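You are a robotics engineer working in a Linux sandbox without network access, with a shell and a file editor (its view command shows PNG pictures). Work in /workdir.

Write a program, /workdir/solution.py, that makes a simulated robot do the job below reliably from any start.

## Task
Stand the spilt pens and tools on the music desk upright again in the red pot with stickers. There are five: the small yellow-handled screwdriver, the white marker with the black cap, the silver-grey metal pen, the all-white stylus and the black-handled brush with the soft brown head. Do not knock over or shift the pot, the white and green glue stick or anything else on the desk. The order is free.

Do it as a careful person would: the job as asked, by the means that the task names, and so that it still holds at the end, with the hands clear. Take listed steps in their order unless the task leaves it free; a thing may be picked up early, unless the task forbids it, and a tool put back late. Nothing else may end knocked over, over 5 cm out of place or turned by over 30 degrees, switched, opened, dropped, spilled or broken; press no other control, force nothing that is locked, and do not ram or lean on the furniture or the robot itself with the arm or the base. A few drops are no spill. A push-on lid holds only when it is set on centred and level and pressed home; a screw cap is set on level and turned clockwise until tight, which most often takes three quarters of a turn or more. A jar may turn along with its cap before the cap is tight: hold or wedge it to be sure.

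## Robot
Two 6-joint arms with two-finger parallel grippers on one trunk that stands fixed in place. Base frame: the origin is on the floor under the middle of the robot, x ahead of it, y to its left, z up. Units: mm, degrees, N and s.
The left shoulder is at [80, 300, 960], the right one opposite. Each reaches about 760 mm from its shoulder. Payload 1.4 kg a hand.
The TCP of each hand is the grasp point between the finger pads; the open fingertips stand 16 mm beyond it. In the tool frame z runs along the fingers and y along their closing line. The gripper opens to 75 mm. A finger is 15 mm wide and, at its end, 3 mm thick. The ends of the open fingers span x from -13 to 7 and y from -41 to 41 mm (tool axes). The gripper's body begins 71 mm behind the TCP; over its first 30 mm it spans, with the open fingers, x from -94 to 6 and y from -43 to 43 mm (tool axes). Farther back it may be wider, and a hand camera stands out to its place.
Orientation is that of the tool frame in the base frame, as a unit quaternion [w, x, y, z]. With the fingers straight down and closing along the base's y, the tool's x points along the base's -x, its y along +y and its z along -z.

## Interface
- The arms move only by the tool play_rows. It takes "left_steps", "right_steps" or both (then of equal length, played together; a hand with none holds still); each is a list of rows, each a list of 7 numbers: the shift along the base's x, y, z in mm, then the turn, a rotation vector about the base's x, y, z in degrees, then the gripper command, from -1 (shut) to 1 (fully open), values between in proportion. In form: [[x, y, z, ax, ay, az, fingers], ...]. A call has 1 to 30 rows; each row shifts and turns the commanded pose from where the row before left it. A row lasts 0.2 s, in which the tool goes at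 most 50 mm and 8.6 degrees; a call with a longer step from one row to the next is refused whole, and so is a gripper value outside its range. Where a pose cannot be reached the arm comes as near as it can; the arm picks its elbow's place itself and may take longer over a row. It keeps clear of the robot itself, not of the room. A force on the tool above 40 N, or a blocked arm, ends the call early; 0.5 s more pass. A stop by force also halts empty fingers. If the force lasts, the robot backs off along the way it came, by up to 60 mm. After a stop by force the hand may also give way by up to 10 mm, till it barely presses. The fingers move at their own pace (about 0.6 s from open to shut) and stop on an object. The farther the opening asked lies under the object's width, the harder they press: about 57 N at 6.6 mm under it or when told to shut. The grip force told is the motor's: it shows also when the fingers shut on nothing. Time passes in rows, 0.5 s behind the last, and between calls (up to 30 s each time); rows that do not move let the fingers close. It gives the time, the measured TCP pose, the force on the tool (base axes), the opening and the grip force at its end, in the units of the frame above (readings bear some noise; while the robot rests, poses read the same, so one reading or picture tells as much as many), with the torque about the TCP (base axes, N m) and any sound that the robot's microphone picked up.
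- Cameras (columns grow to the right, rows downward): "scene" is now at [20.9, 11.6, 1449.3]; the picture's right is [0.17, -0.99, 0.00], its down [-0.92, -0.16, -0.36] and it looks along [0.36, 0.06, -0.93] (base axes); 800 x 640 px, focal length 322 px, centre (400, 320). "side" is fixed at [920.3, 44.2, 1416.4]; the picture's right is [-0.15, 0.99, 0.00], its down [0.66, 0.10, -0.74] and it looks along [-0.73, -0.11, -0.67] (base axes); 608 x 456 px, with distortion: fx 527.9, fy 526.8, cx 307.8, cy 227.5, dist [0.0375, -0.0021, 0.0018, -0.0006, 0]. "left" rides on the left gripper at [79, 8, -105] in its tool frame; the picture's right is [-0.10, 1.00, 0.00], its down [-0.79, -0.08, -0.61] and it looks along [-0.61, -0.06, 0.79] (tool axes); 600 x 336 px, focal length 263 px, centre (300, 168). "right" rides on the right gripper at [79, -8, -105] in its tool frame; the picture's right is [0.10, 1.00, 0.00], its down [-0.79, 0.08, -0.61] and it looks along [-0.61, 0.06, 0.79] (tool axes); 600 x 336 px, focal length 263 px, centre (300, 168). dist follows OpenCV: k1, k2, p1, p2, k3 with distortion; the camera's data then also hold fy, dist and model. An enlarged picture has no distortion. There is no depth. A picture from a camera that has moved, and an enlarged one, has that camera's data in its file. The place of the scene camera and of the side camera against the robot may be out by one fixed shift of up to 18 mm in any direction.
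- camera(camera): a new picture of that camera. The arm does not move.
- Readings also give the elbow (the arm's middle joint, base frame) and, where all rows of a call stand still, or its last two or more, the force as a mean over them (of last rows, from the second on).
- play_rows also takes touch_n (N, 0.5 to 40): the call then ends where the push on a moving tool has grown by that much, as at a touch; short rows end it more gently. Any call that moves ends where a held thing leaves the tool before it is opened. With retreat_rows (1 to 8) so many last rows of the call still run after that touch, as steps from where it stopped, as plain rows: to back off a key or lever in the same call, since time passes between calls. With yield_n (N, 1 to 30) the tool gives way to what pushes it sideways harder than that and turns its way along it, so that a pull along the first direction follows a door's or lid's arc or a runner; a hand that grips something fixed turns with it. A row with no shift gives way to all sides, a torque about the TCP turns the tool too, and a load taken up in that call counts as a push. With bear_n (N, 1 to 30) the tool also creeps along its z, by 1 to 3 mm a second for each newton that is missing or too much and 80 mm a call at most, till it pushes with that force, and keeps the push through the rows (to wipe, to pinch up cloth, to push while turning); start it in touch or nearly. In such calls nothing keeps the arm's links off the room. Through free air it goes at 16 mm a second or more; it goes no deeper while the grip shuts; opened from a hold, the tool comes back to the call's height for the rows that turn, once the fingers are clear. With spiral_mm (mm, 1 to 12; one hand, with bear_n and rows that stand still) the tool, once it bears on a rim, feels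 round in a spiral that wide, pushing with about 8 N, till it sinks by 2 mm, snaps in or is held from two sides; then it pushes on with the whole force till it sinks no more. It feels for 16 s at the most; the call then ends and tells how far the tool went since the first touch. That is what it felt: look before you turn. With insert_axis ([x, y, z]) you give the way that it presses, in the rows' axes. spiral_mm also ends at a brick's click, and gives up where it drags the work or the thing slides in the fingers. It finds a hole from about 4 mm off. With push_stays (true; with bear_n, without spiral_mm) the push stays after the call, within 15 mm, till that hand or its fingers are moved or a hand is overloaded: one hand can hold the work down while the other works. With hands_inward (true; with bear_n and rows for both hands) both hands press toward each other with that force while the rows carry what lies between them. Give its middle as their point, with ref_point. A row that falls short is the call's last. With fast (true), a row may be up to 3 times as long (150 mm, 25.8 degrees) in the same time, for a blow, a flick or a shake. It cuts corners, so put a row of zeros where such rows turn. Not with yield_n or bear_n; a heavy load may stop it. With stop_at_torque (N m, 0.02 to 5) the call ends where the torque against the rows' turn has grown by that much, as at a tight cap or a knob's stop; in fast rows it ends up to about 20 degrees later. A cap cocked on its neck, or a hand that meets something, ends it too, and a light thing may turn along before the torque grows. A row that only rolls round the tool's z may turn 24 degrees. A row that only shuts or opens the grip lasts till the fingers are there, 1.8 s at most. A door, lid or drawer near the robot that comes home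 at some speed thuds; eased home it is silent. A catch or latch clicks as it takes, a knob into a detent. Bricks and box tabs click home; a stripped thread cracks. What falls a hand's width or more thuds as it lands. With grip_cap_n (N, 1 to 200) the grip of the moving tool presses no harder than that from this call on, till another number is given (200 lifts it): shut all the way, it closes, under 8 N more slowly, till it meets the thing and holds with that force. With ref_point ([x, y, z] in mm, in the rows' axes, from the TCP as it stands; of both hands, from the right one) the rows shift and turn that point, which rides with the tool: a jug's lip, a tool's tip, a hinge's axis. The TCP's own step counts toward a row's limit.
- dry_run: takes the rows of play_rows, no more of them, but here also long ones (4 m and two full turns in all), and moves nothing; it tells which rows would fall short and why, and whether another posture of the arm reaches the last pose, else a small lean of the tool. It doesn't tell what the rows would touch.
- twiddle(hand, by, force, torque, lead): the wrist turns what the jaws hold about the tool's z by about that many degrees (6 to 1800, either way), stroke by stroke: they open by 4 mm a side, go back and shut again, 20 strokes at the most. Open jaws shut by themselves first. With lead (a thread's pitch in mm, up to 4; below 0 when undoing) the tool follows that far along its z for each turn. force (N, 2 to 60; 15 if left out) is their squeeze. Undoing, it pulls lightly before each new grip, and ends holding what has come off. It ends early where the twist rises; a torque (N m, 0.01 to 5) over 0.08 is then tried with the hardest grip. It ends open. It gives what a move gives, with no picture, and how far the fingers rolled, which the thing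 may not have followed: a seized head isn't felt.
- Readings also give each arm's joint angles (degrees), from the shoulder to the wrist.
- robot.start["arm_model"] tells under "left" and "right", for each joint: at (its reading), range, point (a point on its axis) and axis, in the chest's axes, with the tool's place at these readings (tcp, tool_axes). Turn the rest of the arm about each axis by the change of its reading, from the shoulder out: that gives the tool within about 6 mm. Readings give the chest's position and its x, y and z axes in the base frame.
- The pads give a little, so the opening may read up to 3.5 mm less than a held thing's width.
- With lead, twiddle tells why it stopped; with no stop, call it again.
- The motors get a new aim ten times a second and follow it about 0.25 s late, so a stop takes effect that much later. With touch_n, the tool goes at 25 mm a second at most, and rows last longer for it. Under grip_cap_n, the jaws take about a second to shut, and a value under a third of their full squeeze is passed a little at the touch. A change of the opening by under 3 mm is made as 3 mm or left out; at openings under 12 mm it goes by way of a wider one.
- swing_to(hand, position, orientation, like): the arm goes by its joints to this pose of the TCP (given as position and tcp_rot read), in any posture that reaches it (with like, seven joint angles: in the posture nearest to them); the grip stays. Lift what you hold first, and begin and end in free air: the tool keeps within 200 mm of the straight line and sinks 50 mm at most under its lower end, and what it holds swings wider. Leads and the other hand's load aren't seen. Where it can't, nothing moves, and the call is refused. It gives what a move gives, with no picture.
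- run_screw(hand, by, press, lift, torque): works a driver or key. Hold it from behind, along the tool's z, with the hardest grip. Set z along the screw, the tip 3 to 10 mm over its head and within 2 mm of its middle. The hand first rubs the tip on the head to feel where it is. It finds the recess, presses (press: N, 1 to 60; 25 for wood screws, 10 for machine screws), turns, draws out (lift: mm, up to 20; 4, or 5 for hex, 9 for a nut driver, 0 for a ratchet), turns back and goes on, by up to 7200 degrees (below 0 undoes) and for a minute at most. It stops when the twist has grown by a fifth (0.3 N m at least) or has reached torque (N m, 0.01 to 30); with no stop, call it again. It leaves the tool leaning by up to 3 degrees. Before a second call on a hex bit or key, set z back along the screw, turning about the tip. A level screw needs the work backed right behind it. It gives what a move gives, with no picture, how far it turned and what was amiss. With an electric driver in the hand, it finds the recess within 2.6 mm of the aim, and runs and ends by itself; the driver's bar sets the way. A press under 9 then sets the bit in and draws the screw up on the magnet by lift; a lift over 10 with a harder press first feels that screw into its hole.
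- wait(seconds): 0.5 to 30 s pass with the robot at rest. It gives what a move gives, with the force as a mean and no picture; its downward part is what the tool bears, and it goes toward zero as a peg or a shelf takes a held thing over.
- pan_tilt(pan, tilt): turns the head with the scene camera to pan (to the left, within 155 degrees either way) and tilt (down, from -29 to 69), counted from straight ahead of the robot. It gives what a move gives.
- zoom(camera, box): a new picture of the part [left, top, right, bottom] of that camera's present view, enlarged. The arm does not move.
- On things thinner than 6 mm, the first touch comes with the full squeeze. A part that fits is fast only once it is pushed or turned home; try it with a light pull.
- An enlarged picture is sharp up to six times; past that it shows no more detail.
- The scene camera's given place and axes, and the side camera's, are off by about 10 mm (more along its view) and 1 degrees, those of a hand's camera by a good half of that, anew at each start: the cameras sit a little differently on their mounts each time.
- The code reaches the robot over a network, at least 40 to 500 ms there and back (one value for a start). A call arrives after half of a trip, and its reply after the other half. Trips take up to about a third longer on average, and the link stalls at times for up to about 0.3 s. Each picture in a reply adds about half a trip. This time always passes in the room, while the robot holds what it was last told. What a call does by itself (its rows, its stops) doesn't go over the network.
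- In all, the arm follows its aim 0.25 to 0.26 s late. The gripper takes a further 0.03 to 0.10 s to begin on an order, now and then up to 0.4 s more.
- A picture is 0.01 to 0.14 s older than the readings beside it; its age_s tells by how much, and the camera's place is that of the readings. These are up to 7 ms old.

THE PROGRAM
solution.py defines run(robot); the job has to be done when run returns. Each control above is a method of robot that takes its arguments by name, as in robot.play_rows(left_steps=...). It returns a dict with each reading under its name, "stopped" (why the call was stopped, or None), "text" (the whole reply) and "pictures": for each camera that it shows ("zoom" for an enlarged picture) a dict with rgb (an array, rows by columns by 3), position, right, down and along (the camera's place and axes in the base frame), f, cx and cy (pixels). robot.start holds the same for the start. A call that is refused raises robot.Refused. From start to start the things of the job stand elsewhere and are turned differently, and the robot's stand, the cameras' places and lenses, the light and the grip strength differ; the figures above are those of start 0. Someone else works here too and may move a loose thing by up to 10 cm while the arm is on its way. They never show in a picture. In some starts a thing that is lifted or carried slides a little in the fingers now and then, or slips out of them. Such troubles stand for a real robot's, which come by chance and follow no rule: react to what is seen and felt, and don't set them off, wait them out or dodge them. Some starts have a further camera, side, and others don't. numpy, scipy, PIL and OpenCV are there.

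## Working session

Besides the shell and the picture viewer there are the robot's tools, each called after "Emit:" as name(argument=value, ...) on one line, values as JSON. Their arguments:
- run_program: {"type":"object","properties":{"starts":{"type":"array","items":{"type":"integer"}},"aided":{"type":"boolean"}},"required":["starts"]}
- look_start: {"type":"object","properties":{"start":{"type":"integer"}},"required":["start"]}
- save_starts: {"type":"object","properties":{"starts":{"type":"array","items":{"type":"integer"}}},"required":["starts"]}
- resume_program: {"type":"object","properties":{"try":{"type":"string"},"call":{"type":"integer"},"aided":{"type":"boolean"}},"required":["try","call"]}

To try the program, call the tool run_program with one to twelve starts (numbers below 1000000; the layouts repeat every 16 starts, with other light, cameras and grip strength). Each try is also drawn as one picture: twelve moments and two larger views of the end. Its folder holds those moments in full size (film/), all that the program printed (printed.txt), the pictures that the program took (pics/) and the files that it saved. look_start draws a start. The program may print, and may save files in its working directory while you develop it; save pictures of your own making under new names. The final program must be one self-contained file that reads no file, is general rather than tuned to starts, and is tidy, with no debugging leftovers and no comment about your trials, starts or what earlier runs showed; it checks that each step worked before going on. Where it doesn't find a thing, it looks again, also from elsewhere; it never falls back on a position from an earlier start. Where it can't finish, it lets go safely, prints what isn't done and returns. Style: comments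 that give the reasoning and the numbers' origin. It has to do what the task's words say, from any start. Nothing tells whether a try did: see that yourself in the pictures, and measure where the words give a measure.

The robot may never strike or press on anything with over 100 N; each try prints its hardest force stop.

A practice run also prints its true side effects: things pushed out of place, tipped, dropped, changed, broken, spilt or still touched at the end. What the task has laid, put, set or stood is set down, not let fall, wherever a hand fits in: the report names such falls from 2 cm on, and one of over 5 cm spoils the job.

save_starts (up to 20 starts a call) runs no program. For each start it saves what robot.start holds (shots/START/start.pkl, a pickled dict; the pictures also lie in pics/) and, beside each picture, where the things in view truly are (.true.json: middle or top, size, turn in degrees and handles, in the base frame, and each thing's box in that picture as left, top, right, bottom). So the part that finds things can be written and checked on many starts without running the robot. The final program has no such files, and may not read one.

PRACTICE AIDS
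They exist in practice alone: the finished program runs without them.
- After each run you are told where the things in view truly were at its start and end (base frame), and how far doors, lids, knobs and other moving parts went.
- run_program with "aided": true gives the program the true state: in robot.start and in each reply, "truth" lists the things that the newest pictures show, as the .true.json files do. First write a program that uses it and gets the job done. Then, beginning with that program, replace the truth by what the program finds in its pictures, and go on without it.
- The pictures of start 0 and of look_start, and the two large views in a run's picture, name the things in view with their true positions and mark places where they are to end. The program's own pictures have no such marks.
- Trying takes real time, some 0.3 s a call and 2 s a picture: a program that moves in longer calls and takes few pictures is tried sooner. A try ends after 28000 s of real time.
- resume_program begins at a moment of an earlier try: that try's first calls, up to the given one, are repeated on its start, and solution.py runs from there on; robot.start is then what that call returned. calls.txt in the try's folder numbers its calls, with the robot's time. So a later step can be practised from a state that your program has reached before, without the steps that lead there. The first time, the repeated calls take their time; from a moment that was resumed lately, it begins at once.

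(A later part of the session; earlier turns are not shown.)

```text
truly, at the start (base frame, mm): make-up brush middle [531.0, 126.0, 766.0], turned 3.0 degrees; pen pot middle [496.0, -1.0, 805.0], turned -141.0 degrees; small screwdriver middle [295.0, -40.0, 756.0], turned -90.0 degrees; fine marker middle [320.0, 160.0, 756.0], turned -90.0 degrees; steel pen middle [297.0, 135.0, 755.0], turned -90.0 degrees; stylus middle [293.0, 83.0, 754.0], turned -90.0 degrees; mouse menu button middle [402.0, 303.0, 776.0], slid to -0.0 (shut 0.0, open 1.0); mouse wheel middle [398.0, 319.0, 776.0], turned to -0.0 degrees (shut 0.0, open 360.0); mouse main button middle [394.0, 335.0, 776.0], slid to -0.0 (shut 0.0, open 1.0); computer mouse middle [367.0, 311.0, 772.0], turned -76.0 degrees; keypad minus key middle [402.0, 374.0, 777.0], slid to -0.0 (shut 0.0, open 4.0); keypad plus key middle [373.0, 374.0, 777.0], slid to -0.0 (shut 0.0, open 4.0); keypad star key middle [402.0, 393.0, 777.0], slid to -0.0 (shut 0.0, open 4.0); keypad nine key middle [383.0, 393.0, 777.0], slid to -0.0 (shut 0.0, open 4.0); keypad enter key middle [335.0, 374.0, 777.0], slid to -0.0 (shut 0.0, open 4.0); keypad six key middle [364.0, 393.0, 777.0], slid to -0.0 (shut 0.0, open 4.0)
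truly, at the end (base frame, mm): make-up brush middle [504.0, -11.0, 837.0], turned 31.0 degrees; pen pot middle [499.0, 0.0, 805.0], turned -142.0 degrees; small screwdriver middle [500.0, 5.0, 810.0], turned -64.0 degrees; fine marker middle [516.0, -17.0, 820.0], turned -123.0 degrees; steel pen middle [512.0, 24.0, 824.0], turned 111.0 degrees; stylus middle [505.0, 15.0, 813.0], turned -127.0 degrees; mouse menu button middle [402.0, 303.0, 776.0], slid to -0.0 (shut 0.0, open 1.0); mouse wheel middle [398.0, 319.0, 776.0], turned to -0.0 degrees (shut 0.0, open 360.0); mouse main button middle [394.0, 335.0, 776.0], slid to -0.0 (shut 0.0, open 1.0); computer mouse middle [367.0, 311.0, 772.0], turned -76.0 degrees; keypad minus key middle [402.0, 374.0, 777.0], slid to -0.0 (shut 0.0, open 4.0); keypad plus key middle [373.0, 374.0, 777.0], slid to -0.0 (shut 0.0, open 4.0); keypad star key middle [402.0, 393.0, 777.0], slid to -0.0 (shut 0.0, open 4.0); keypad nine key middle [383.0, 393.0, 777.0], slid to -0.0 (shut 0.0, open 4.0); keypad enter key middle [335.0, 374.0, 777.0], slid to -0.0 (shut 0.0, open 4.0); keypad six key middle [364.0, 393.0, 777.0], slid to -0.0 (shut 0.0, open 4.0)
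truly, parts that move: mouse menu button slides from 0 (shut) to 1 (open) mm: -0 at the start, -0 to -0 on the way, -0 at the end; mouse wheel turns from 0 (shut) to 360 (open) degrees: -0 at the start, -0 to -0 on the way, -0 at the end; mouse main button slides from 0 (shut) to 1 (open) mm: -0 at the start, -0 to -0 on the way, -0 at the end; keypad minus key slides from 0 (shut) to 4 (open) mm: -0 at the start, -0 to -0 on the way, -0 at the end; keypad plus key slides from 0 (shut) to 4 (open) mm: -0 at the start, -0 to -0 on the way, -0 at the end; keypad star key slides from 0 (shut) to 4 (open) mm: -0 at the start, -0 to -0 on the way, -0 at the end; keypad nine key slides from 0 (shut) to 4 (open) mm: -0 at the start, -0 to -0 on the way, -0 at the end; keypad enter key slides from 0 (shut) to 4 (open) mm: -0 at the start, -0 to -0 on the way, -0 at the end
metal pen: it is no longer under the fingers
All five stand in the pot.

start 204: the program ran to its end; ended at 413 s after 279 calls; force stops 0; side effects: none; picture: runs/026_start204/film.png
truly, at the start (base frame, mm): make-up brush middle [516.0, 69.0, 766.0], turned 176.0 degrees; pen pot middle [504.0, -91.0, 805.0], turned -36.0 degrees; small screwdriver middle [295.0, -90.0, 756.0], turned -90.0 degrees; fine marker middle [320.0, 110.0, 756.0], turned -90.0 degrees; steel pen middle [297.0, 85.0, 755.0], turned -90.0 degrees; stylus middle [293.0, 33.0, 754.0], turned -90.0 degrees; mouse main button middle [394.0, 285.0, 776.0], slid to -0.0 (shut 0.0, open 1.0); keypad minus key middle [402.0, 324.0, 777.0], slid to -0.0 (shut 0.0, open 4.0); keypad plus key middle [373.0, 324.0, 777.0], slid to -0.0 (shut 0.0, open 4.0); mouse wheel middle [398.0, 269.0, 776.0], turned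 to -0.0 degrees (shut 0.0, open 360.0); keypad star key middle [402.0, 343.0, 777.0], slid to -0.0 (shut 0.0, open 4.0); keypad nine key middle [383.0, 343.0, 777.0], slid to -0.0 (shut 0.0, open 4.0); mouse menu button middle [402.0, 253.0, 776.0], slid to -0.0 (shut 0.0, open 1.0); keypad six key middle [364.0, 343.0, 777.0], slid to -0.0 (shut 0.0, open 4.0); keypad slash key middle [402.0, 361.0, 777.0], slid to -0.0 (shut 0.0, open 4.0); keypad eight key middle [383.0, 362.0, 777.0], slid to -0.0 (shut 0.0, open 4.0)
truly, at the end (base frame, mm): make-up brush middle [518.0, -109.0, 837.0], turned 12.0 degrees; pen pot middle [506.0, -89.0, 805.0], turned -37.0 degrees; small screwdriver middle [507.0, -81.0, 810.0], turned -59.0 degrees; fine marker middle [509.0, -69.0, 820.0], turned -98.0 degrees; steel pen middle [515.0, -94.0, 819.0], turned -140.0 degrees; stylus middle [517.0, -66.0, 816.0], turned -82.0 degrees; mouse main button middle [394.0, 285.0, 776.0], slid to -0.0 (shut 0.0, open 1.0); keypad minus key middle [402.0, 324.0, 777.0], slid to -0.0 (shut 0.0, open 4.0); mouse wheel middle [398.0, 269.0, 776.0], turned to -0.0 degrees (shut 0.0, open 360.0); keypad plus key middle [373.0, 324.0, 777.0], slid to -0.0 (shut 0.0, open 4.0); keypad star key middle [402.0, 343.0, 777.0], slid to -0.0 (shut 0.0, open 4.0); keypad nine key middle [383.0, 343.0, 777.0], slid to -0.0 (shut 0.0, open 4.0); mouse menu button middle [402.0, 253.0, 776.0], slid to -0.0 (shut 0.0, open 1.0); keypad six key middle [364.0, 343.0, 777.0], slid to -0.0 (shut 0.0, open 4.0); keypad slash key middle [402.0, 361.0, 777.0], slid to -0.0 (shut 0.0, open 4.0); keypad eight key middle [383.0, 362.0, 777.0], slid to -0.0 (shut 0.0, open 4.0)
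truly, parts that move: mouse main button slides from 0 (shut) to 1 (open) mm: -0 at the start, -0 to -0 on the way, -0 at the end; keypad minus key slides from 0 (shut) to 4 (open) mm: -0 at the start, -0 to -0 on the way, -0 at the end; keypad plus key slides from 0 (shut) to 4 (open) mm: -0 at the start, -0 to -0 on the way, -0 at the end; mouse wheel turns from 0 (shut) to 360 (open) degrees: -0 at the start, -0 to -0 on the way, -0 at the end; keypad star key slides from 0 (shut) to 4 (open) mm: -0 at the start, -0 to -0 on the way, -0 at the end; keypad nine key slides from 0 (shut) to 4 (open) mm: -0 at the start, -0 to -0 on the way, -0 at the end; mouse menu button slides from 0 (shut) to 1 (open) mm: -0 at the start, -0 to -0 on the way, -0 at the end; keypad six key slides from 0 (shut) to 4 (open) mm: -0 at the start, -0 to -0 on the way, -0 at the end
marker: the left arm stopped: stopped in row 9 (left hand): the held thing left the tool; the commanded pose is now the measured one
All five stand in the pot.

start 205: the program ran to its end; ended at 399 s after 269 calls; force stops 0; side effects: none; picture: runs/026_start205/film.png
truly, at the start (base frame, mm): make-up brush middle [490.0, 80.0, 766.0], turned -90.0 degrees; pen pot middle [583.0, -57.0, 805.0], turned 102.0 degrees; small screwdriver middle [295.0, -90.0, 756.0], turned -90.0 degrees; fine marker middle [320.0, 110.0, 756.0], turned -90.0 degrees; steel pen middle [297.0, 85.0, 755.0], turned -90.0 degrees; stylus middle [293.0, 33.0, 754.0], turned -90.0 degrees; mouse main button middle [394.0, 285.0, 776.0], slid to -0.0 (shut 0.0, open 1.0); keypad minus key middle [402.0, 324.0, 777.0], slid to -0.0 (shut 0.0, open 4.0); mouse wheel middle [398.0, 269.0, 776.0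], turned to -0.0 degrees (shut 0.0, open 360.0); keypad plus key middle [373.0, 324.0, 777.0], slid to -0.0 (shut 0.0, open 4.0); keypad star key middle [402.0, 343.0, 777.0], slid to -0.0 (shut 0.0, open 4.0); mouse menu button middle [402.0, 253.0, 776.0], slid to -0.0 (shut 0.0, open 1.0); keypad nine key middle [383.0, 343.0, 777.0], slid to -0.0 (shut 0.0, open 4.0); keypad six key middle [364.0, 343.0, 777.0], slid to -0.0 (shut 0.0, open 4.0); keypad slash key middle [402.0, 361.0, 777.0], slid to -0.0 (shut 0.0, open 4.0); keypad eight key middle [383.0, 362.0, 777.0], slid to -0.0 (shut 0.0, open 4.0)
truly, at the end (base frame, mm): make-up brush middle [584.0, -62.0, 836.0], turned 0.0 degrees; pen pot middle [585.0, -56.0, 805.0], turned 101.0 degrees; small screwdriver middle [587.0, -53.0, 810.0], turned -44.0 degrees; fine marker middle [596.0, -71.0, 820.0], turned -114.0 degrees; steel pen middle [598.0, -37.0, 822.0], turned 174.0 degrees; stylus middle [597.0, -46.0, 815.0], turned -148.0 degrees; mouse main button middle [394.0, 285.0, 776.0], slid to -0.0 (shut 0.0, open 1.0); keypad minus key middle [402.0, 324.0, 777.0], slid to -0.0 (shut 0.0, open 4.0); mouse wheel middle [398.0, 269.0, 776.0], turned to -0.0 degrees (shut 0.0, open 360.0); keypad plus key middle [373.0, 324.0, 777.0], slid to -0.0 (shut 0.0, open 4.0); keypad star key middle [402.0, 343.0, 777.0], slid to -0.0 (shut 0.0, open 4.0); keypad nine key middle [383.0, 343.0, 777.0], slid to -0.0 (shut 0.0, open 4.0); mouse menu button middle [402.0, 253.0, 776.0], slid to -0.0 (shut 0.0, open 1.0); keypad six key middle [364.0, 343.0, 777.0], slid to -0.0 (shut 0.0, open 4.0); keypad slash key middle [402.0, 361.0, 777.0], slid to -0.0 (shut 0.0, open 4.0); keypad eight key middle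 [383.0, 362.0, 777.0], slid to -0.0 (shut 0.0, open 4.0)
truly, parts that move: mouse main button slides from 0 (shut) to 1 (open) mm: -0 at the start, -0 to -0 on the way, -0 at the end; keypad minus key slides from 0 (shut) to 4 (open) mm: -0 at the start, -0 to -0 on the way, -0 at the end; mouse wheel turns from 0 (shut) to 360 (open) degrees: -0 at the start, -0 to -0 on the way, -0 at the end; keypad plus key slides from 0 (shut) to 4 (open) mm: -0 at the start, -0 to -0 on the way, -0 at the end; keypad star key slides from 0 (shut) to 4 (open) mm: -0 at the start, -0 to -0 on the way, -0 at the end; mouse menu button slides from 0 (shut) to 1 (open) mm: -0 at the start, -0 to -0 on the way, -0 at the end; keypad nine key slides from 0 (shut) to 4 (open) mm: -0 at the start, -0 to -0 on the way, -0 at the end; keypad six key slides from 0 (shut) to 4 (open) mm: -0 at the start, -0 to -0 on the way, -0 at the end
All five stand in the pot.

start 206: the program ran to its end; ended at 450 s after 256 calls; force stops 0; side effects: none; picture: runs/026_start206/film.png
truly, at the start (base frame, mm): make-up brush middle [551.0, 94.0, 766.0], turned 10.0 degrees; pen pot middle [531.0, -83.0, 805.0], turned -121.0 degrees; small screwdriver middle [345.0, -90.0, 756.0], turned -90.0 degrees; fine marker middle [370.0, 110.0, 756.0], turned -90.0 degrees; steel pen middle [347.0, 85.0, 755.0], turned -90.0 degrees; stylus middle [343.0, 33.0, 754.0], turned -90.0 degrees; keypad enter key middle [385.0, 324.0, 777.0], slid to -0.0 (shut 0.0, open 4.0); keypad plus key middle [423.0, 324.0, 777.0], slid to -0.0 (shut 0.0, open 4.0); keypad three key middle [395.0, 343.0, 777.0], slid to -0.0 (shut 0.0, open 4.0); keypad six key middle [414.0, 343.0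, 777.0], slid to -0.0 (shut 0.0, open 4.0); keypad dot key middle [376.0, 343.0, 777.0], slid to -0.0 (shut 0.0, open 4.0); mouse main button middle [444.0, 285.0, 776.0], slid to -0.0 (shut 0.0, open 1.0); keypad nine key middle [433.0, 343.0, 777.0], slid to -0.0 (shut 0.0, open 4.0); keypad minus key middle [452.0, 324.0, 777.0], slid to -0.0 (shut 0.0, open 4.0); keypad two key middle [395.0, 362.0, 777.0], slid to -0.0 (shut 0.0, open 4.0); mouse wheel middle [448.0, 269.0, 776.0], turned to -0.0 degrees (shut 0.0, open 360.0)
truly, at the end (base frame, mm): make-up brush middle [536.0, -96.0, 837.0], turned 27.0 degrees; pen pot middle [531.0, -83.0, 805.0], turned -122.0 degrees; small screwdriver middle [532.0, -81.0, 810.0], turned -65.0 degrees; fine marker middle [547.0, -90.0, 820.0], turned -108.0 degrees; steel pen middle [547.0, -60.0, 824.0], turned -136.0 degrees; stylus middle [535.0, -71.0, 812.0], turned -148.0 degrees; keypad enter key middle [385.0, 324.0, 777.0], slid to -0.0 (shut 0.0, open 4.0); keypad plus key middle [423.0, 324.0, 777.0], slid to -0.0 (shut 0.0, open 4.0); keypad three key middle [395.0, 343.0, 777.0], slid to -0.0 (shut 0.0, open 4.0); keypad six key middle [414.0, 343.0, 777.0], slid to -0.0 (shut 0.0, open 4.0); keypad dot key middle [376.0, 343.0, 777.0], slid to -0.0 (shut 0.0, open 4.0); mouse main button middle [444.0, 285.0, 776.0], slid to -0.0 (shut 0.0, open 1.0); keypad nine key middle [433.0, 343.0, 777.0], slid to -0.0 (shut 0.0, open 4.0); keypad minus key middle [452.0, 324.0, 777.0], slid to -0.0 (shut 0.0, open 4.0); mouse wheel middle [448.0, 269.0, 776.0], turned to -0.0 degrees (shut 0.0, open 360.0); keypad two key middle [395.0, 362.0, 777.0], slid to -0.0 (shut 0.0, open 4.0)
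truly, parts that move: keypad enter key slides from 0 (shut) to 4 (open) mm: -0 at the start, -0 to -0 on the way, -0 at the end; keypad plus key slides from 0 (shut) to 4 (open) mm: -0 at the start, -0 to -0 on the way, -0 at the end; keypad three key slides from 0 (shut) to 4 (open) mm: -0 at the start, -0 to -0 on the way, -0 at the end; keypad six key slides from 0 (shut) to 4 (open) mm: -0 at the start, -0 to -0 on the way, -0 at the end; keypad dot key slides from 0 (shut) to 4 (open) mm: -0 at the start, -0 to -0 on the way, -0 at the end; mouse main button slides from 0 (shut) to 1 (open) mm: -0 at the start, -0 to -0 on the way, -0 at the end; keypad nine key slides from 0 (shut) to 4 (open) mm: -0 at the start, -0 to -0 on the way, -0 at the end; keypad minus key slides from 0 (shut) to 4 (open) mm: -0 at the start, -0 to -0 on the way, -0 at the end
All five stand in the pot.

start 207: the program ran to its end; ended at 542 s after 374 calls; force stops 0; side effects: none; picture: runs/026_start207/film.png
truly, at the start (base frame, mm): make-up brush middle [388.0, -9.0, 766.0], turned -6.0 degrees; pen pot middle [453.0, -104.0, 805.0], turned -8.0 degrees; small screwdriver middle [295.0, -90.0, 756.0], turned -90.0 degrees; fine marker middle [320.0, 110.0, 756.0], turned -90.0 degrees; steel pen middle [297.0, 85.0, 755.0], turned -90.0 degrees; stylus middle [293.0, 33.0, 754.0], turned -90.0 degrees; keypad minus key middle [402.0, 324.0, 777.0], slid to -0.0 (shut 0.0, open 4.0); mouse main button middle [394.0, 285.0, 776.0], slid to -0.0 (shut 0.0, open 1.0); keypad plus key middle [373.0, 324.0, 777.0], slid to -0.0 (shut 0.0, open 4.0); mouse wheel middle [398.0, 269.0, 776.0], turned to -0.0 degrees (shut 0.0, open 360.0); keypad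 star key middle [402.0, 343.0, 777.0], slid to -0.0 (shut 0.0, open 4.0); keypad nine key middle [383.0, 343.0, 777.0], slid to -0.0 (shut 0.0, open 4.0); mouse menu button middle [402.0, 253.0, 776.0], slid to -0.0 (shut 0.0, open 1.0); keypad six key middle [364.0, 343.0, 777.0], slid to -0.0 (shut 0.0, open 4.0); keypad slash key middle [402.0, 361.0, 777.0], slid to -0.0 (shut 0.0, open 4.0); keypad eight key middle [383.0, 362.0, 777.0], slid to -0.0 (shut 0.0, open 4.0)
truly, at the end (base frame, mm): make-up brush middle [464.0, -107.0, 830.0], turned -18.0 degrees; pen pot middle [452.0, -97.0, 805.0], turned -8.0 degrees; small screwdriver middle [453.0, -89.0, 810.0], turned -34.0 degrees; fine marker middle [469.0, -110.0, 819.0], turned -114.0 degrees; steel pen middle [454.0, -76.0, 823.0], turned -137.0 degrees; stylus middle [460.0, -75.0, 815.0], turned -75.0 degrees; mouse main button middle [394.0, 285.0, 776.0], slid to -0.0 (shut 0.0, open 1.0); keypad minus key middle [402.0, 324.0, 777.0], slid to -0.0 (shut 0.0, open 4.0); keypad plus key middle [373.0, 324.0, 777.0], slid to -0.0 (shut 0.0, open 4.0); mouse wheel middle [398.0, 269.0, 776.0], turned to -0.0 degrees (shut 0.0, open 360.0); keypad star key middle [402.0, 343.0, 777.0], slid to -0.0 (shut 0.0, open 4.0); keypad nine key middle [383.0, 343.0, 777.0], slid to -0.0 (shut 0.0, open 4.0); mouse menu button middle [402.0, 253.0, 776.0], slid to -0.0 (shut 0.0, open 1.0); keypad six key middle [364.0, 343.0, 777.0], slid to -0.0 (shut 0.0, open 4.0); keypad slash key middle [402.0, 361.0, 777.0], slid to -0.0 (shut 0.0, open 4.0); keypad eight key middle [383.0, 362.0, 777.0], slid to -0.0 (shut 0.0, open 4.0)
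truly, parts that move: keypad minus key slides from 0 (shut) to 4 (open) mm: -0 at the start, -0 to -0 on the way, -0 at the end; mouse main button slides from 0 (shut) to 1 (open) mm: -0 at the start, -0 to -0 on the way, -0 at the end; keypad plus key slides from 0 (shut) to 4 (open) mm: -0 at the start, -0 to -0 on the way, -0 at the end; mouse wheel turns from 0 (shut) to 360 (open) degrees: -0 at the start, -0 to -0 on the way, -0 at the end; keypad star key slides from 0 (shut) to 4 (open) mm: -0 at the start, -0 to -0 on the way, -0 at the end; keypad nine key slides from 0 (shut) to 4 (open) mm: -0 at the start, -0 to -0 on the way, -0 at the end; mouse menu button slides from 0 (shut) to 1 (open) mm: -0 at the start, -0 to -0 on the way, -0 at the end; keypad six key slides from 0 (shut) to 4 (open) mm: -0 at the start, -0 to -0 on the way, -0 at the end
All five stand in the pot.

start 208: the program ran to its end; ended at 374 s after 240 calls; force stops 0; side effects: none; picture: runs/026_start208/film.png
truly, at the start (base frame, mm): make-up brush middle [492.0, 58.0, 766.0], turned 150.0 degrees; pen pot middle [535.0, -97.0, 805.0], turned -162.0 degrees; small screwdriver middle [295.0, -90.0, 756.0], turned -90.0 degrees; fine marker middle [320.0, 110.0, 756.0], turned -90.0 degrees; steel pen middle [297.0, 85.0, 755.0], turned -90.0 degrees; stylus middle [293.0, 33.0, 754.0], turned -90.0 degrees; mouse main button middle [394.0, 285.0, 776.0], slid to -0.0 (shut 0.0, open 1.0); keypad minus key middle [402.0, 324.0, 777.0], slid to -0.0 (shut 0.0, open 4.0); mouse wheel middle [398.0, 269.0, 776.0], turned to -0.0 degrees (shut 0.0, open 360.0); keypad plus key middle [373.0, 324.0, 777.0], slid to -0.0 (shut 0.0, open 4.0); keypad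 star key middle [402.0, 343.0, 777.0], slid to -0.0 (shut 0.0, open 4.0); keypad nine key middle [383.0, 343.0, 777.0], slid to -0.0 (shut 0.0, open 4.0); mouse menu button middle [402.0, 253.0, 776.0], slid to -0.0 (shut 0.0, open 1.0); keypad six key middle [364.0, 343.0, 777.0], slid to -0.0 (shut 0.0, open 4.0); keypad slash key middle [402.0, 361.0, 777.0], slid to -0.0 (shut 0.0, open 4.0); keypad eight key middle [383.0, 362.0, 777.0], slid to -0.0 (shut 0.0, open 4.0)
truly, at the end (base frame, mm): make-up brush middle [545.0, -119.0, 837.0], turned 14.0 degrees; pen pot middle [534.0, -97.0, 805.0], turned -162.0 degrees; small screwdriver middle [535.0, -98.0, 809.0], turned -58.0 degrees; fine marker middle [551.0, -77.0, 821.0], turned -128.0 degrees; steel pen middle [521.0, -84.0, 821.0], turned -151.0 degrees; stylus middle [539.0, -88.0, 812.0], turned -92.0 degrees; mouse main button middle [394.0, 285.0, 776.0], slid to -0.0 (shut 0.0, open 1.0); keypad minus key middle [402.0, 324.0, 777.0], slid to -0.0 (shut 0.0, open 4.0); keypad plus key middle [373.0, 324.0, 777.0], slid to -0.0 (shut 0.0, open 4.0); mouse wheel middle [398.0, 269.0, 776.0], turned to -0.0 degrees (shut 0.0, open 360.0); keypad star key middle [402.0, 343.0, 777.0], slid to -0.0 (shut 0.0, open 4.0); keypad nine key middle [383.0, 343.0, 777.0], slid to -0.0 (shut 0.0, open 4.0); mouse menu button middle [402.0, 253.0, 776.0], slid to -0.0 (shut 0.0, open 1.0); keypad six key middle [364.0, 343.0, 777.0], slid to -0.0 (shut 0.0, open 4.0); keypad enter key middle [335.0, 324.0, 777.0], slid to -0.0 (shut 0.0, open 4.0); keypad slash key middle [402.0, 361.0, 777.0], slid to -0.0 (shut 0.0, open 4.0)
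truly, parts that move: mouse main button slides from 0 (shut) to 1 (open) mm: -0 at the start, -0 to -0 on the way, -0 at the end; keypad minus key slides from 0 (shut) to 4 (open) mm: -0 at the start, -0 to -0 on the way, -0 at the end; mouse wheel turns from 0 (shut) to 360 (open) degrees: -0 at the start, -0 to -0 on the way, -0 at the end; keypad plus key slides from 0 (shut) to 4 (open) mm: -0 at the start, -0 to -0 on the way, -0 at the end; keypad star key slides from 0 (shut) to 4 (open) mm: -0 at the start, -0 to -0 on the way, -0 at the end; keypad nine key slides from 0 (shut) to 4 (open) mm: -0 at the start, -0 to -0 on the way, -0 at the end; mouse menu button slides from 0 (shut) to 1 (open) mm: -0 at the start, -0 to -0 on the way, -0 at the end; keypad six key slides from 0 (shut) to 4 (open) mm: -0 at the start, -0 to -0 on the way, -0 at the end
All five stand in the pot.

start 209: the program ran to its end; ended at 477 s after 238 calls; force stops 0; side effects: none; picture: runs/026_start209/film.png
truly, at the start (base frame, mm): make-up brush middle [558.0, -35.0, 766.0], turned 132.0 degrees; pen pot middle [532.0, -144.0, 805.0], turned -148.0 degrees; small screwdriver middle [357.0, 11.0, 756.0], turned -135.0 degrees; fine marker middle [516.0, 134.0, 756.0], turned -135.0 degrees; steel pen middle [482.0, 133.0, 755.0], turned -135.0 degrees; stylus middle [442.0, 99.0, 754.0], turned -135.0 degrees; computer mouse middle [656.0, 208.0, 772.0], turned -121.0 degrees; keypad enter key middle [678.0, 275.0, 777.0], slid to -0.0 (shut 0.0, open 4.0); keypad dot key middle [685.0, 295.0, 777.0], slid to -0.0 (shut 0.0, open 4.0); glue stick cap middle [651.0, -127.0, 823.0], turned -135.0 degrees; keypad three key middle [699.0,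 282.0, 777.0], slid to -0.0 (shut 0.0, open 4.0); mouse menu button middle [675.0, 177.0, 776.0], slid to -0.0 (shut 0.0, open 1.0); glue stick middle [651.0, -127.0, 780.0], turned -135.0 degrees; mouse wheel middle [684.0, 191.0, 776.0], turned to -0.0 degrees (shut 0.0, open 360.0); keypad zero key middle [706.0, 315.0, 777.0], slid to -0.0 (shut 0.0, open 4.0); mouse main button middle [692.0, 206.0, 776.0], slid to -0.0 (shut 0.0, open 1.0)
truly, at the end (base frame, mm): make-up brush middle [541.0, -160.0, 833.0], turned 11.0 degrees; pen pot middle [532.0, -144.0, 805.0], turned -148.0 degrees; small screwdriver middle [533.0, -142.0, 809.0], turned -45.0 degrees; fine marker middle [516.0, 134.0, 756.0], turned -135.0 degrees; steel pen middle [489.0, 131.0, 755.0], turned -135.0 degrees; stylus middle [538.0, -127.0, 814.0], turned -155.0 degrees; computer mouse middle [656.0, 208.0, 772.0], turned -121.0 degrees; keypad enter key middle [678.0, 275.0, 777.0], slid to -0.0 (shut 0.0, open 4.0); keypad dot key middle [685.0, 295.0, 777.0], slid to -0.0 (shut 0.0, open 4.0); glue stick cap middle [651.0, -127.0, 823.0], turned -135.0 degrees; keypad three key middle [699.0, 282.0, 777.0], slid to -0.0 (shut 0.0, open 4.0); mouse menu button middle [675.0, 177.0, 776.0], slid to -0.0 (shut 0.0, open 1.0); glue stick middle [651.0, -127.0, 780.0], turned -135.0 degrees; mouse wheel middle [684.0, 191.0, 776.0], turned to -0.0 degrees (shut 0.0, open 360.0); keypad zero key middle [706.0, 315.0, 777.0], slid to -0.0 (shut 0.0, open 4.0); mouse main button middle [692.0, 206.0, 776.0], slid to -0.0 (shut 0.0, open 1.0)
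truly, parts that move: keypad enter key slides from 0 (shut) to 4 (open) mm: -0 at the start, -0 to -0 on the way, -0 at the end; keypad dot key slides from 0 (shut) to 4 (open) mm: -0 at the start, -0 to -0 on the way, -0 at the end; keypad three key slides from 0 (shut) to 4 (open) mm: -0 at the start, -0 to -0 on the way, -0 at the end; mouse menu button slides from 0 (shut) to 1 (open) mm: -0 at the start, -0 to -0 on the way, -0 at the end; mouse wheel turns from 0 (shut) to 360 (open) degrees: -0 at the start, -0 to -0 on the way, -0 at the end; keypad zero key slides from 0 (shut) to 4 (open) mm: -0 at the start, -0 to -0 on the way, -0 at the end; mouse main button slides from 0 (shut) to 1 (open) mm: -0 at the start, -0 to -0 on the way, -0 at the end; last c piano key turns from 0 (shut) to 3 (open) degrees: -0 at the start, -0 to -0 on the way, -0 at the end
screwdriver: it is no longer under the fingers
metal pen: the left arm stopped: stopped in row 1 (left hand): the held thing left the tool; the commanded pose is now the measured one
Giving up: no hand has room to take what is left
Not in the pot: marker, metal pen

start 210: the program ran to its end; ended at 458 s after 270 calls; force stops 0; side effects: none; picture: runs/026_start210/film.png
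truly, at the start (base frame, mm): make-up brush middle [506.0, 123.0, 766.0], turned -83.0 degrees; pen pot middle [548.0, -41.0, 805.0], turned -108.0 degrees; small screwdriver middle [345.0, -40.0, 756.0], turned -90.0 degrees; fine marker middle [370.0, 160.0, 756.0], turned -90.0 degrees; steel pen middle [347.0, 135.0, 755.0], turned -90.0 degrees; stylus middle [343.0, 83.0, 754.0], turned -90.0 degrees; computer mouse middle [417.0, 311.0, 772.0], turned -76.0 degrees; mouse wheel middle [448.0, 319.0, 776.0], turned to -0.0 degrees (shut 0.0, open 360.0); mouse menu button middle [452.0, 303.0, 776.0], slid to -0.0 (shut 0.0, open 1.0); mouse main button middle [444.0, 335.0, 776.0], slid to -0.0 (shut 0.0, open 1.0); keypad enter key middle [385.0, 374.0, 777.0], slid to -0.0 (shut 0.0, open 4.0); keypad plus key middle [423.0, 374.0, 777.0], slid to -0.0 (shut 0.0, open 4.0); keypad minus key middle [452.0, 374.0, 777.0], slid to -0.0 (shut 0.0, open 4.0); keypad three key middle [395.0, 393.0, 777.0], slid to -0.0 (shut 0.0, open 4.0); keypad six key middle [414.0, 393.0, 777.0], slid to -0.0 (shut 0.0, open 4.0); keypad dot key middle [376.0, 393.0, 777.0], slid to -0.0 (shut 0.0, open 4.0)
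truly, at the end (base frame, mm): make-up brush middle [555.0, -63.0, 834.0], turned -19.0 degrees; pen pot middle [552.0, -53.0, 805.0], turned -106.0 degrees; small screwdriver middle [564.0, -68.0, 812.0], turned -28.0 degrees; fine marker middle [569.0, -49.0, 820.0], turned -40.0 degrees; steel pen middle [530.0, -63.0, 823.0], turned -150.0 degrees; stylus middle [548.0, -75.0, 815.0], turned -152.0 degrees; computer mouse middle [417.0, 311.0, 772.0], turned -76.0 degrees; mouse wheel middle [448.0, 319.0, 776.0], turned to -0.0 degrees (shut 0.0, open 360.0); mouse menu button middle [452.0, 303.0, 776.0], slid to -0.0 (shut 0.0, open 1.0); mouse main button middle [444.0, 335.0, 776.0], slid to -0.0 (shut 0.0, open 1.0); keypad enter key middle [385.0, 374.0, 777.0], slid to -0.0 (shut 0.0, open 4.0); keypad plus key middle [423.0, 374.0, 777.0], slid to -0.0 (shut 0.0, open 4.0); keypad minus key middle [452.0, 374.0, 777.0], slid to -0.0 (shut 0.0, open 4.0); keypad three key middle [395.0, 393.0, 777.0], slid to -0.0 (shut 0.0, open 4.0); keypad six key middle [414.0, 393.0, 777.0], slid to -0.0 (shut 0.0, open 4.0); keypad dot key middle [376.0, 393.0, 777.0], slid to -0.0 (shut 0.0, open 4.0)
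truly, parts that move: mouse wheel turns from 0 (shut) to 360 (open) degrees: -0 at the start, -0 to -0 on the way, -0 at the end; mouse menu button slides from 0 (shut) to 1 (open) mm: -0 at the start, -0 to -0 on the way, -0 at the end; mouse main button slides from 0 (shut) to 1 (open) mm: -0 at the start, -0 to -0 on the way, -0 at the end; keypad enter key slides from 0 (shut) to 4 (open) mm: -0 at the start, -0 to -0 on the way, -0 at the end; keypad plus key slides from 0 (shut) to 4 (open) mm: -0 at the start, -0 to -0 on the way, -0 at the end; keypad minus key slides from 0 (shut) to 4 (open) mm: -0 at the start, -0 to -0 on the way, -0 at the end; keypad three key slides from 0 (shut) to 4 (open) mm: -0 at the start, -0 to -0 on the way, -0 at the end; keypad six key slides from 0 (shut) to 4 (open) mm: -0 at the start, -0 to -0 on the way, -0 at the end
screwdriver: the pot is not where it was
All five stand in the pot.

start 211: the program ran to its end; ended at 477 s after 302 calls; force stops 0; side effects: none; picture: runs/026_start211/film.png
truly, at the start (base frame, mm): make-up brush middle [491.0, 29.0, 766.0], turned -169.0 degrees; pen pot middle [381.0, -112.0, 805.0], turned 158.0 degrees; small screwdriver middle [245.0, -140.0, 756.0], turned -90.0 degrees; fine marker middle [270.0, 60.0, 756.0], turned -90.0 degrees; steel pen middle [247.0, 35.0, 755.0], turned -90.0 degrees; stylus middle [243.0, -17.0, 754.0], turned -90.0 degrees; keypad slash key middle [352.0, 311.0, 777.0], slid to -0.0 (shut 0.0, open 4.0); keypad star key middle [352.0, 293.0, 777.0], slid to -0.0 (shut 0.0, open 4.0); keypad number-lock key middle [352.0, 330.0, 777.0], slid to -0.0 (shut 0.0, open 4.0); keypad minus key middle [352.0, 274.0, 777.0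], slid to -0.0 (shut 0.0, open 4.0); pause key middle [379.0, 354.0, 777.0], slid to -0.0 (shut 0.0, open 4.0); keypad eight key middle [333.0, 312.0, 777.0], slid to -0.0 (shut 0.0, open 4.0); keypad nine key middle [333.0, 293.0, 777.0], slid to -0.0 (shut 0.0, open 4.0); page-up key middle [352.0, 354.0, 777.0], slid to -0.0 (shut 0.0, open 4.0); keypad seven key middle [333.0, 331.0, 777.0], slid to -0.0 (shut 0.0, open 4.0); scroll key middle [379.0, 373.0, 777.0], slid to -0.0 (shut 0.0, open 4.0)
truly, at the end (base frame, mm): make-up brush middle [394.0, -109.0, 836.0], turned 26.0 degrees; pen pot middle [390.0, -113.0, 805.0], turned 157.0 degrees; small screwdriver middle [374.0, -127.0, 813.0], turned 105.0 degrees; fine marker middle [394.0, -103.0, 817.0], turned -151.0 degrees; steel pen middle [409.0, -121.0, 822.0], turned -54.0 degrees; stylus middle [399.0, -133.0, 814.0], turned -45.0 degrees; keypad star key middle [352.0, 293.0, 777.0], slid to -0.0 (shut 0.0, open 4.0); keypad slash key middle [352.0, 311.0, 777.0], slid to -0.0 (shut 0.0, open 4.0); keypad minus key middle [352.0, 274.0, 777.0], slid to -0.0 (shut 0.0, open 4.0); keypad number-lock key middle [352.0, 330.0, 777.0], slid to -0.0 (shut 0.0, open 4.0); pause key middle [379.0, 354.0, 777.0], slid to -0.0 (shut 0.0, open 4.0); keypad nine key middle [333.0, 293.0, 777.0], slid to -0.0 (shut 0.0, open 4.0); keypad eight key middle [333.0, 312.0, 777.0], slid to -0.0 (shut 0.0, open 4.0); page-up key middle [352.0, 354.0, 777.0], slid to -0.0 (shut 0.0, open 4.0); keypad seven key middle [333.0, 331.0, 777.0], slid to -0.0 (shut 0.0, open 4.0); scroll key middle [379.0, 373.0, 777.0], slid to -0.0 (shut 0.0, open 4.0)
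truly, parts that move: keypad slash key slides from 0 (shut) to 4 (open) mm: -0 at the start, -0 to -0 on the way, -0 at the end; keypad star key slides from 0 (shut) to 4 (open) mm: -0 at the start, -0 to -0 on the way, -0 at the end; keypad number-lock key slides from 0 (shut) to 4 (open) mm: -0 at the start, -0 to -0 on the way, -0 at the end; keypad minus key slides from 0 (shut) to 4 (open) mm: -0 at the start, -0 to -0 on the way, -0 at the end; pause key slides from 0 (shut) to 4 (open) mm: -0 at the start, -0 to -0 on the way, -0 at the end; keypad eight key slides from 0 (shut) to 4 (open) mm: -0 at the start, -0 to -0 on the way, -0 at the end; keypad nine key slides from 0 (shut) to 4 (open) mm: -0 at the start, -0 to -0 on the way, -0 at the end; page-up key slides from 0 (shut) to 4 (open) mm: -0 at the start, -0 to -0 on the way, -0 at the end
screwdriver: the left arm cannot reach [ 273. -147.  782.]
All five stand in the pot.
```

```bash
cd /workdir && grep -n -v -E "s (play_rows|camera|zoom|pan_tilt)$" runs/026_start200/calls.txt | cut -c1-200; ls runs/026_start200/pics | grep png | tr '\n' ' ' | cut -c1-100; ls runs/026_start200/pics | grep png | tail -32 | tr '\n' ' '; grep -n -v -E "s (play_rows|camera|zoom|pan_tilt)$" runs/026_start210/calls.txt | cut -c1-200
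```

```text
116:116 186.1 s wait
140:140 218.0 s wait
276:276 413.2 s wait
000_left.png 000_right.png 000_scene.png 000_side.png 002_scene.png 003_zoom.png 004_zoom.png 009_ri
223_zoom.png 224_zoom.png 228_left.png 231_left.png 233_left.png 239_left.png 244_zoom.png 246_zoom.png 260_left.png 272_zoom.png 273_zoom.png 276_left.png 279_left.png 282_left.png 287_left.png 291_left.png 301_zoom.png 302_zoom.png 305_left.png 309_left.png 311_left.png 317_zoom.png 318_zoom.png 322_left.png 325_left.png 327_left.png 331_left.png 335_zoom.png 337_zoom.png 350_left.png 360_zoom.png 361_zoom.png 37:37 88.8 s wait
```

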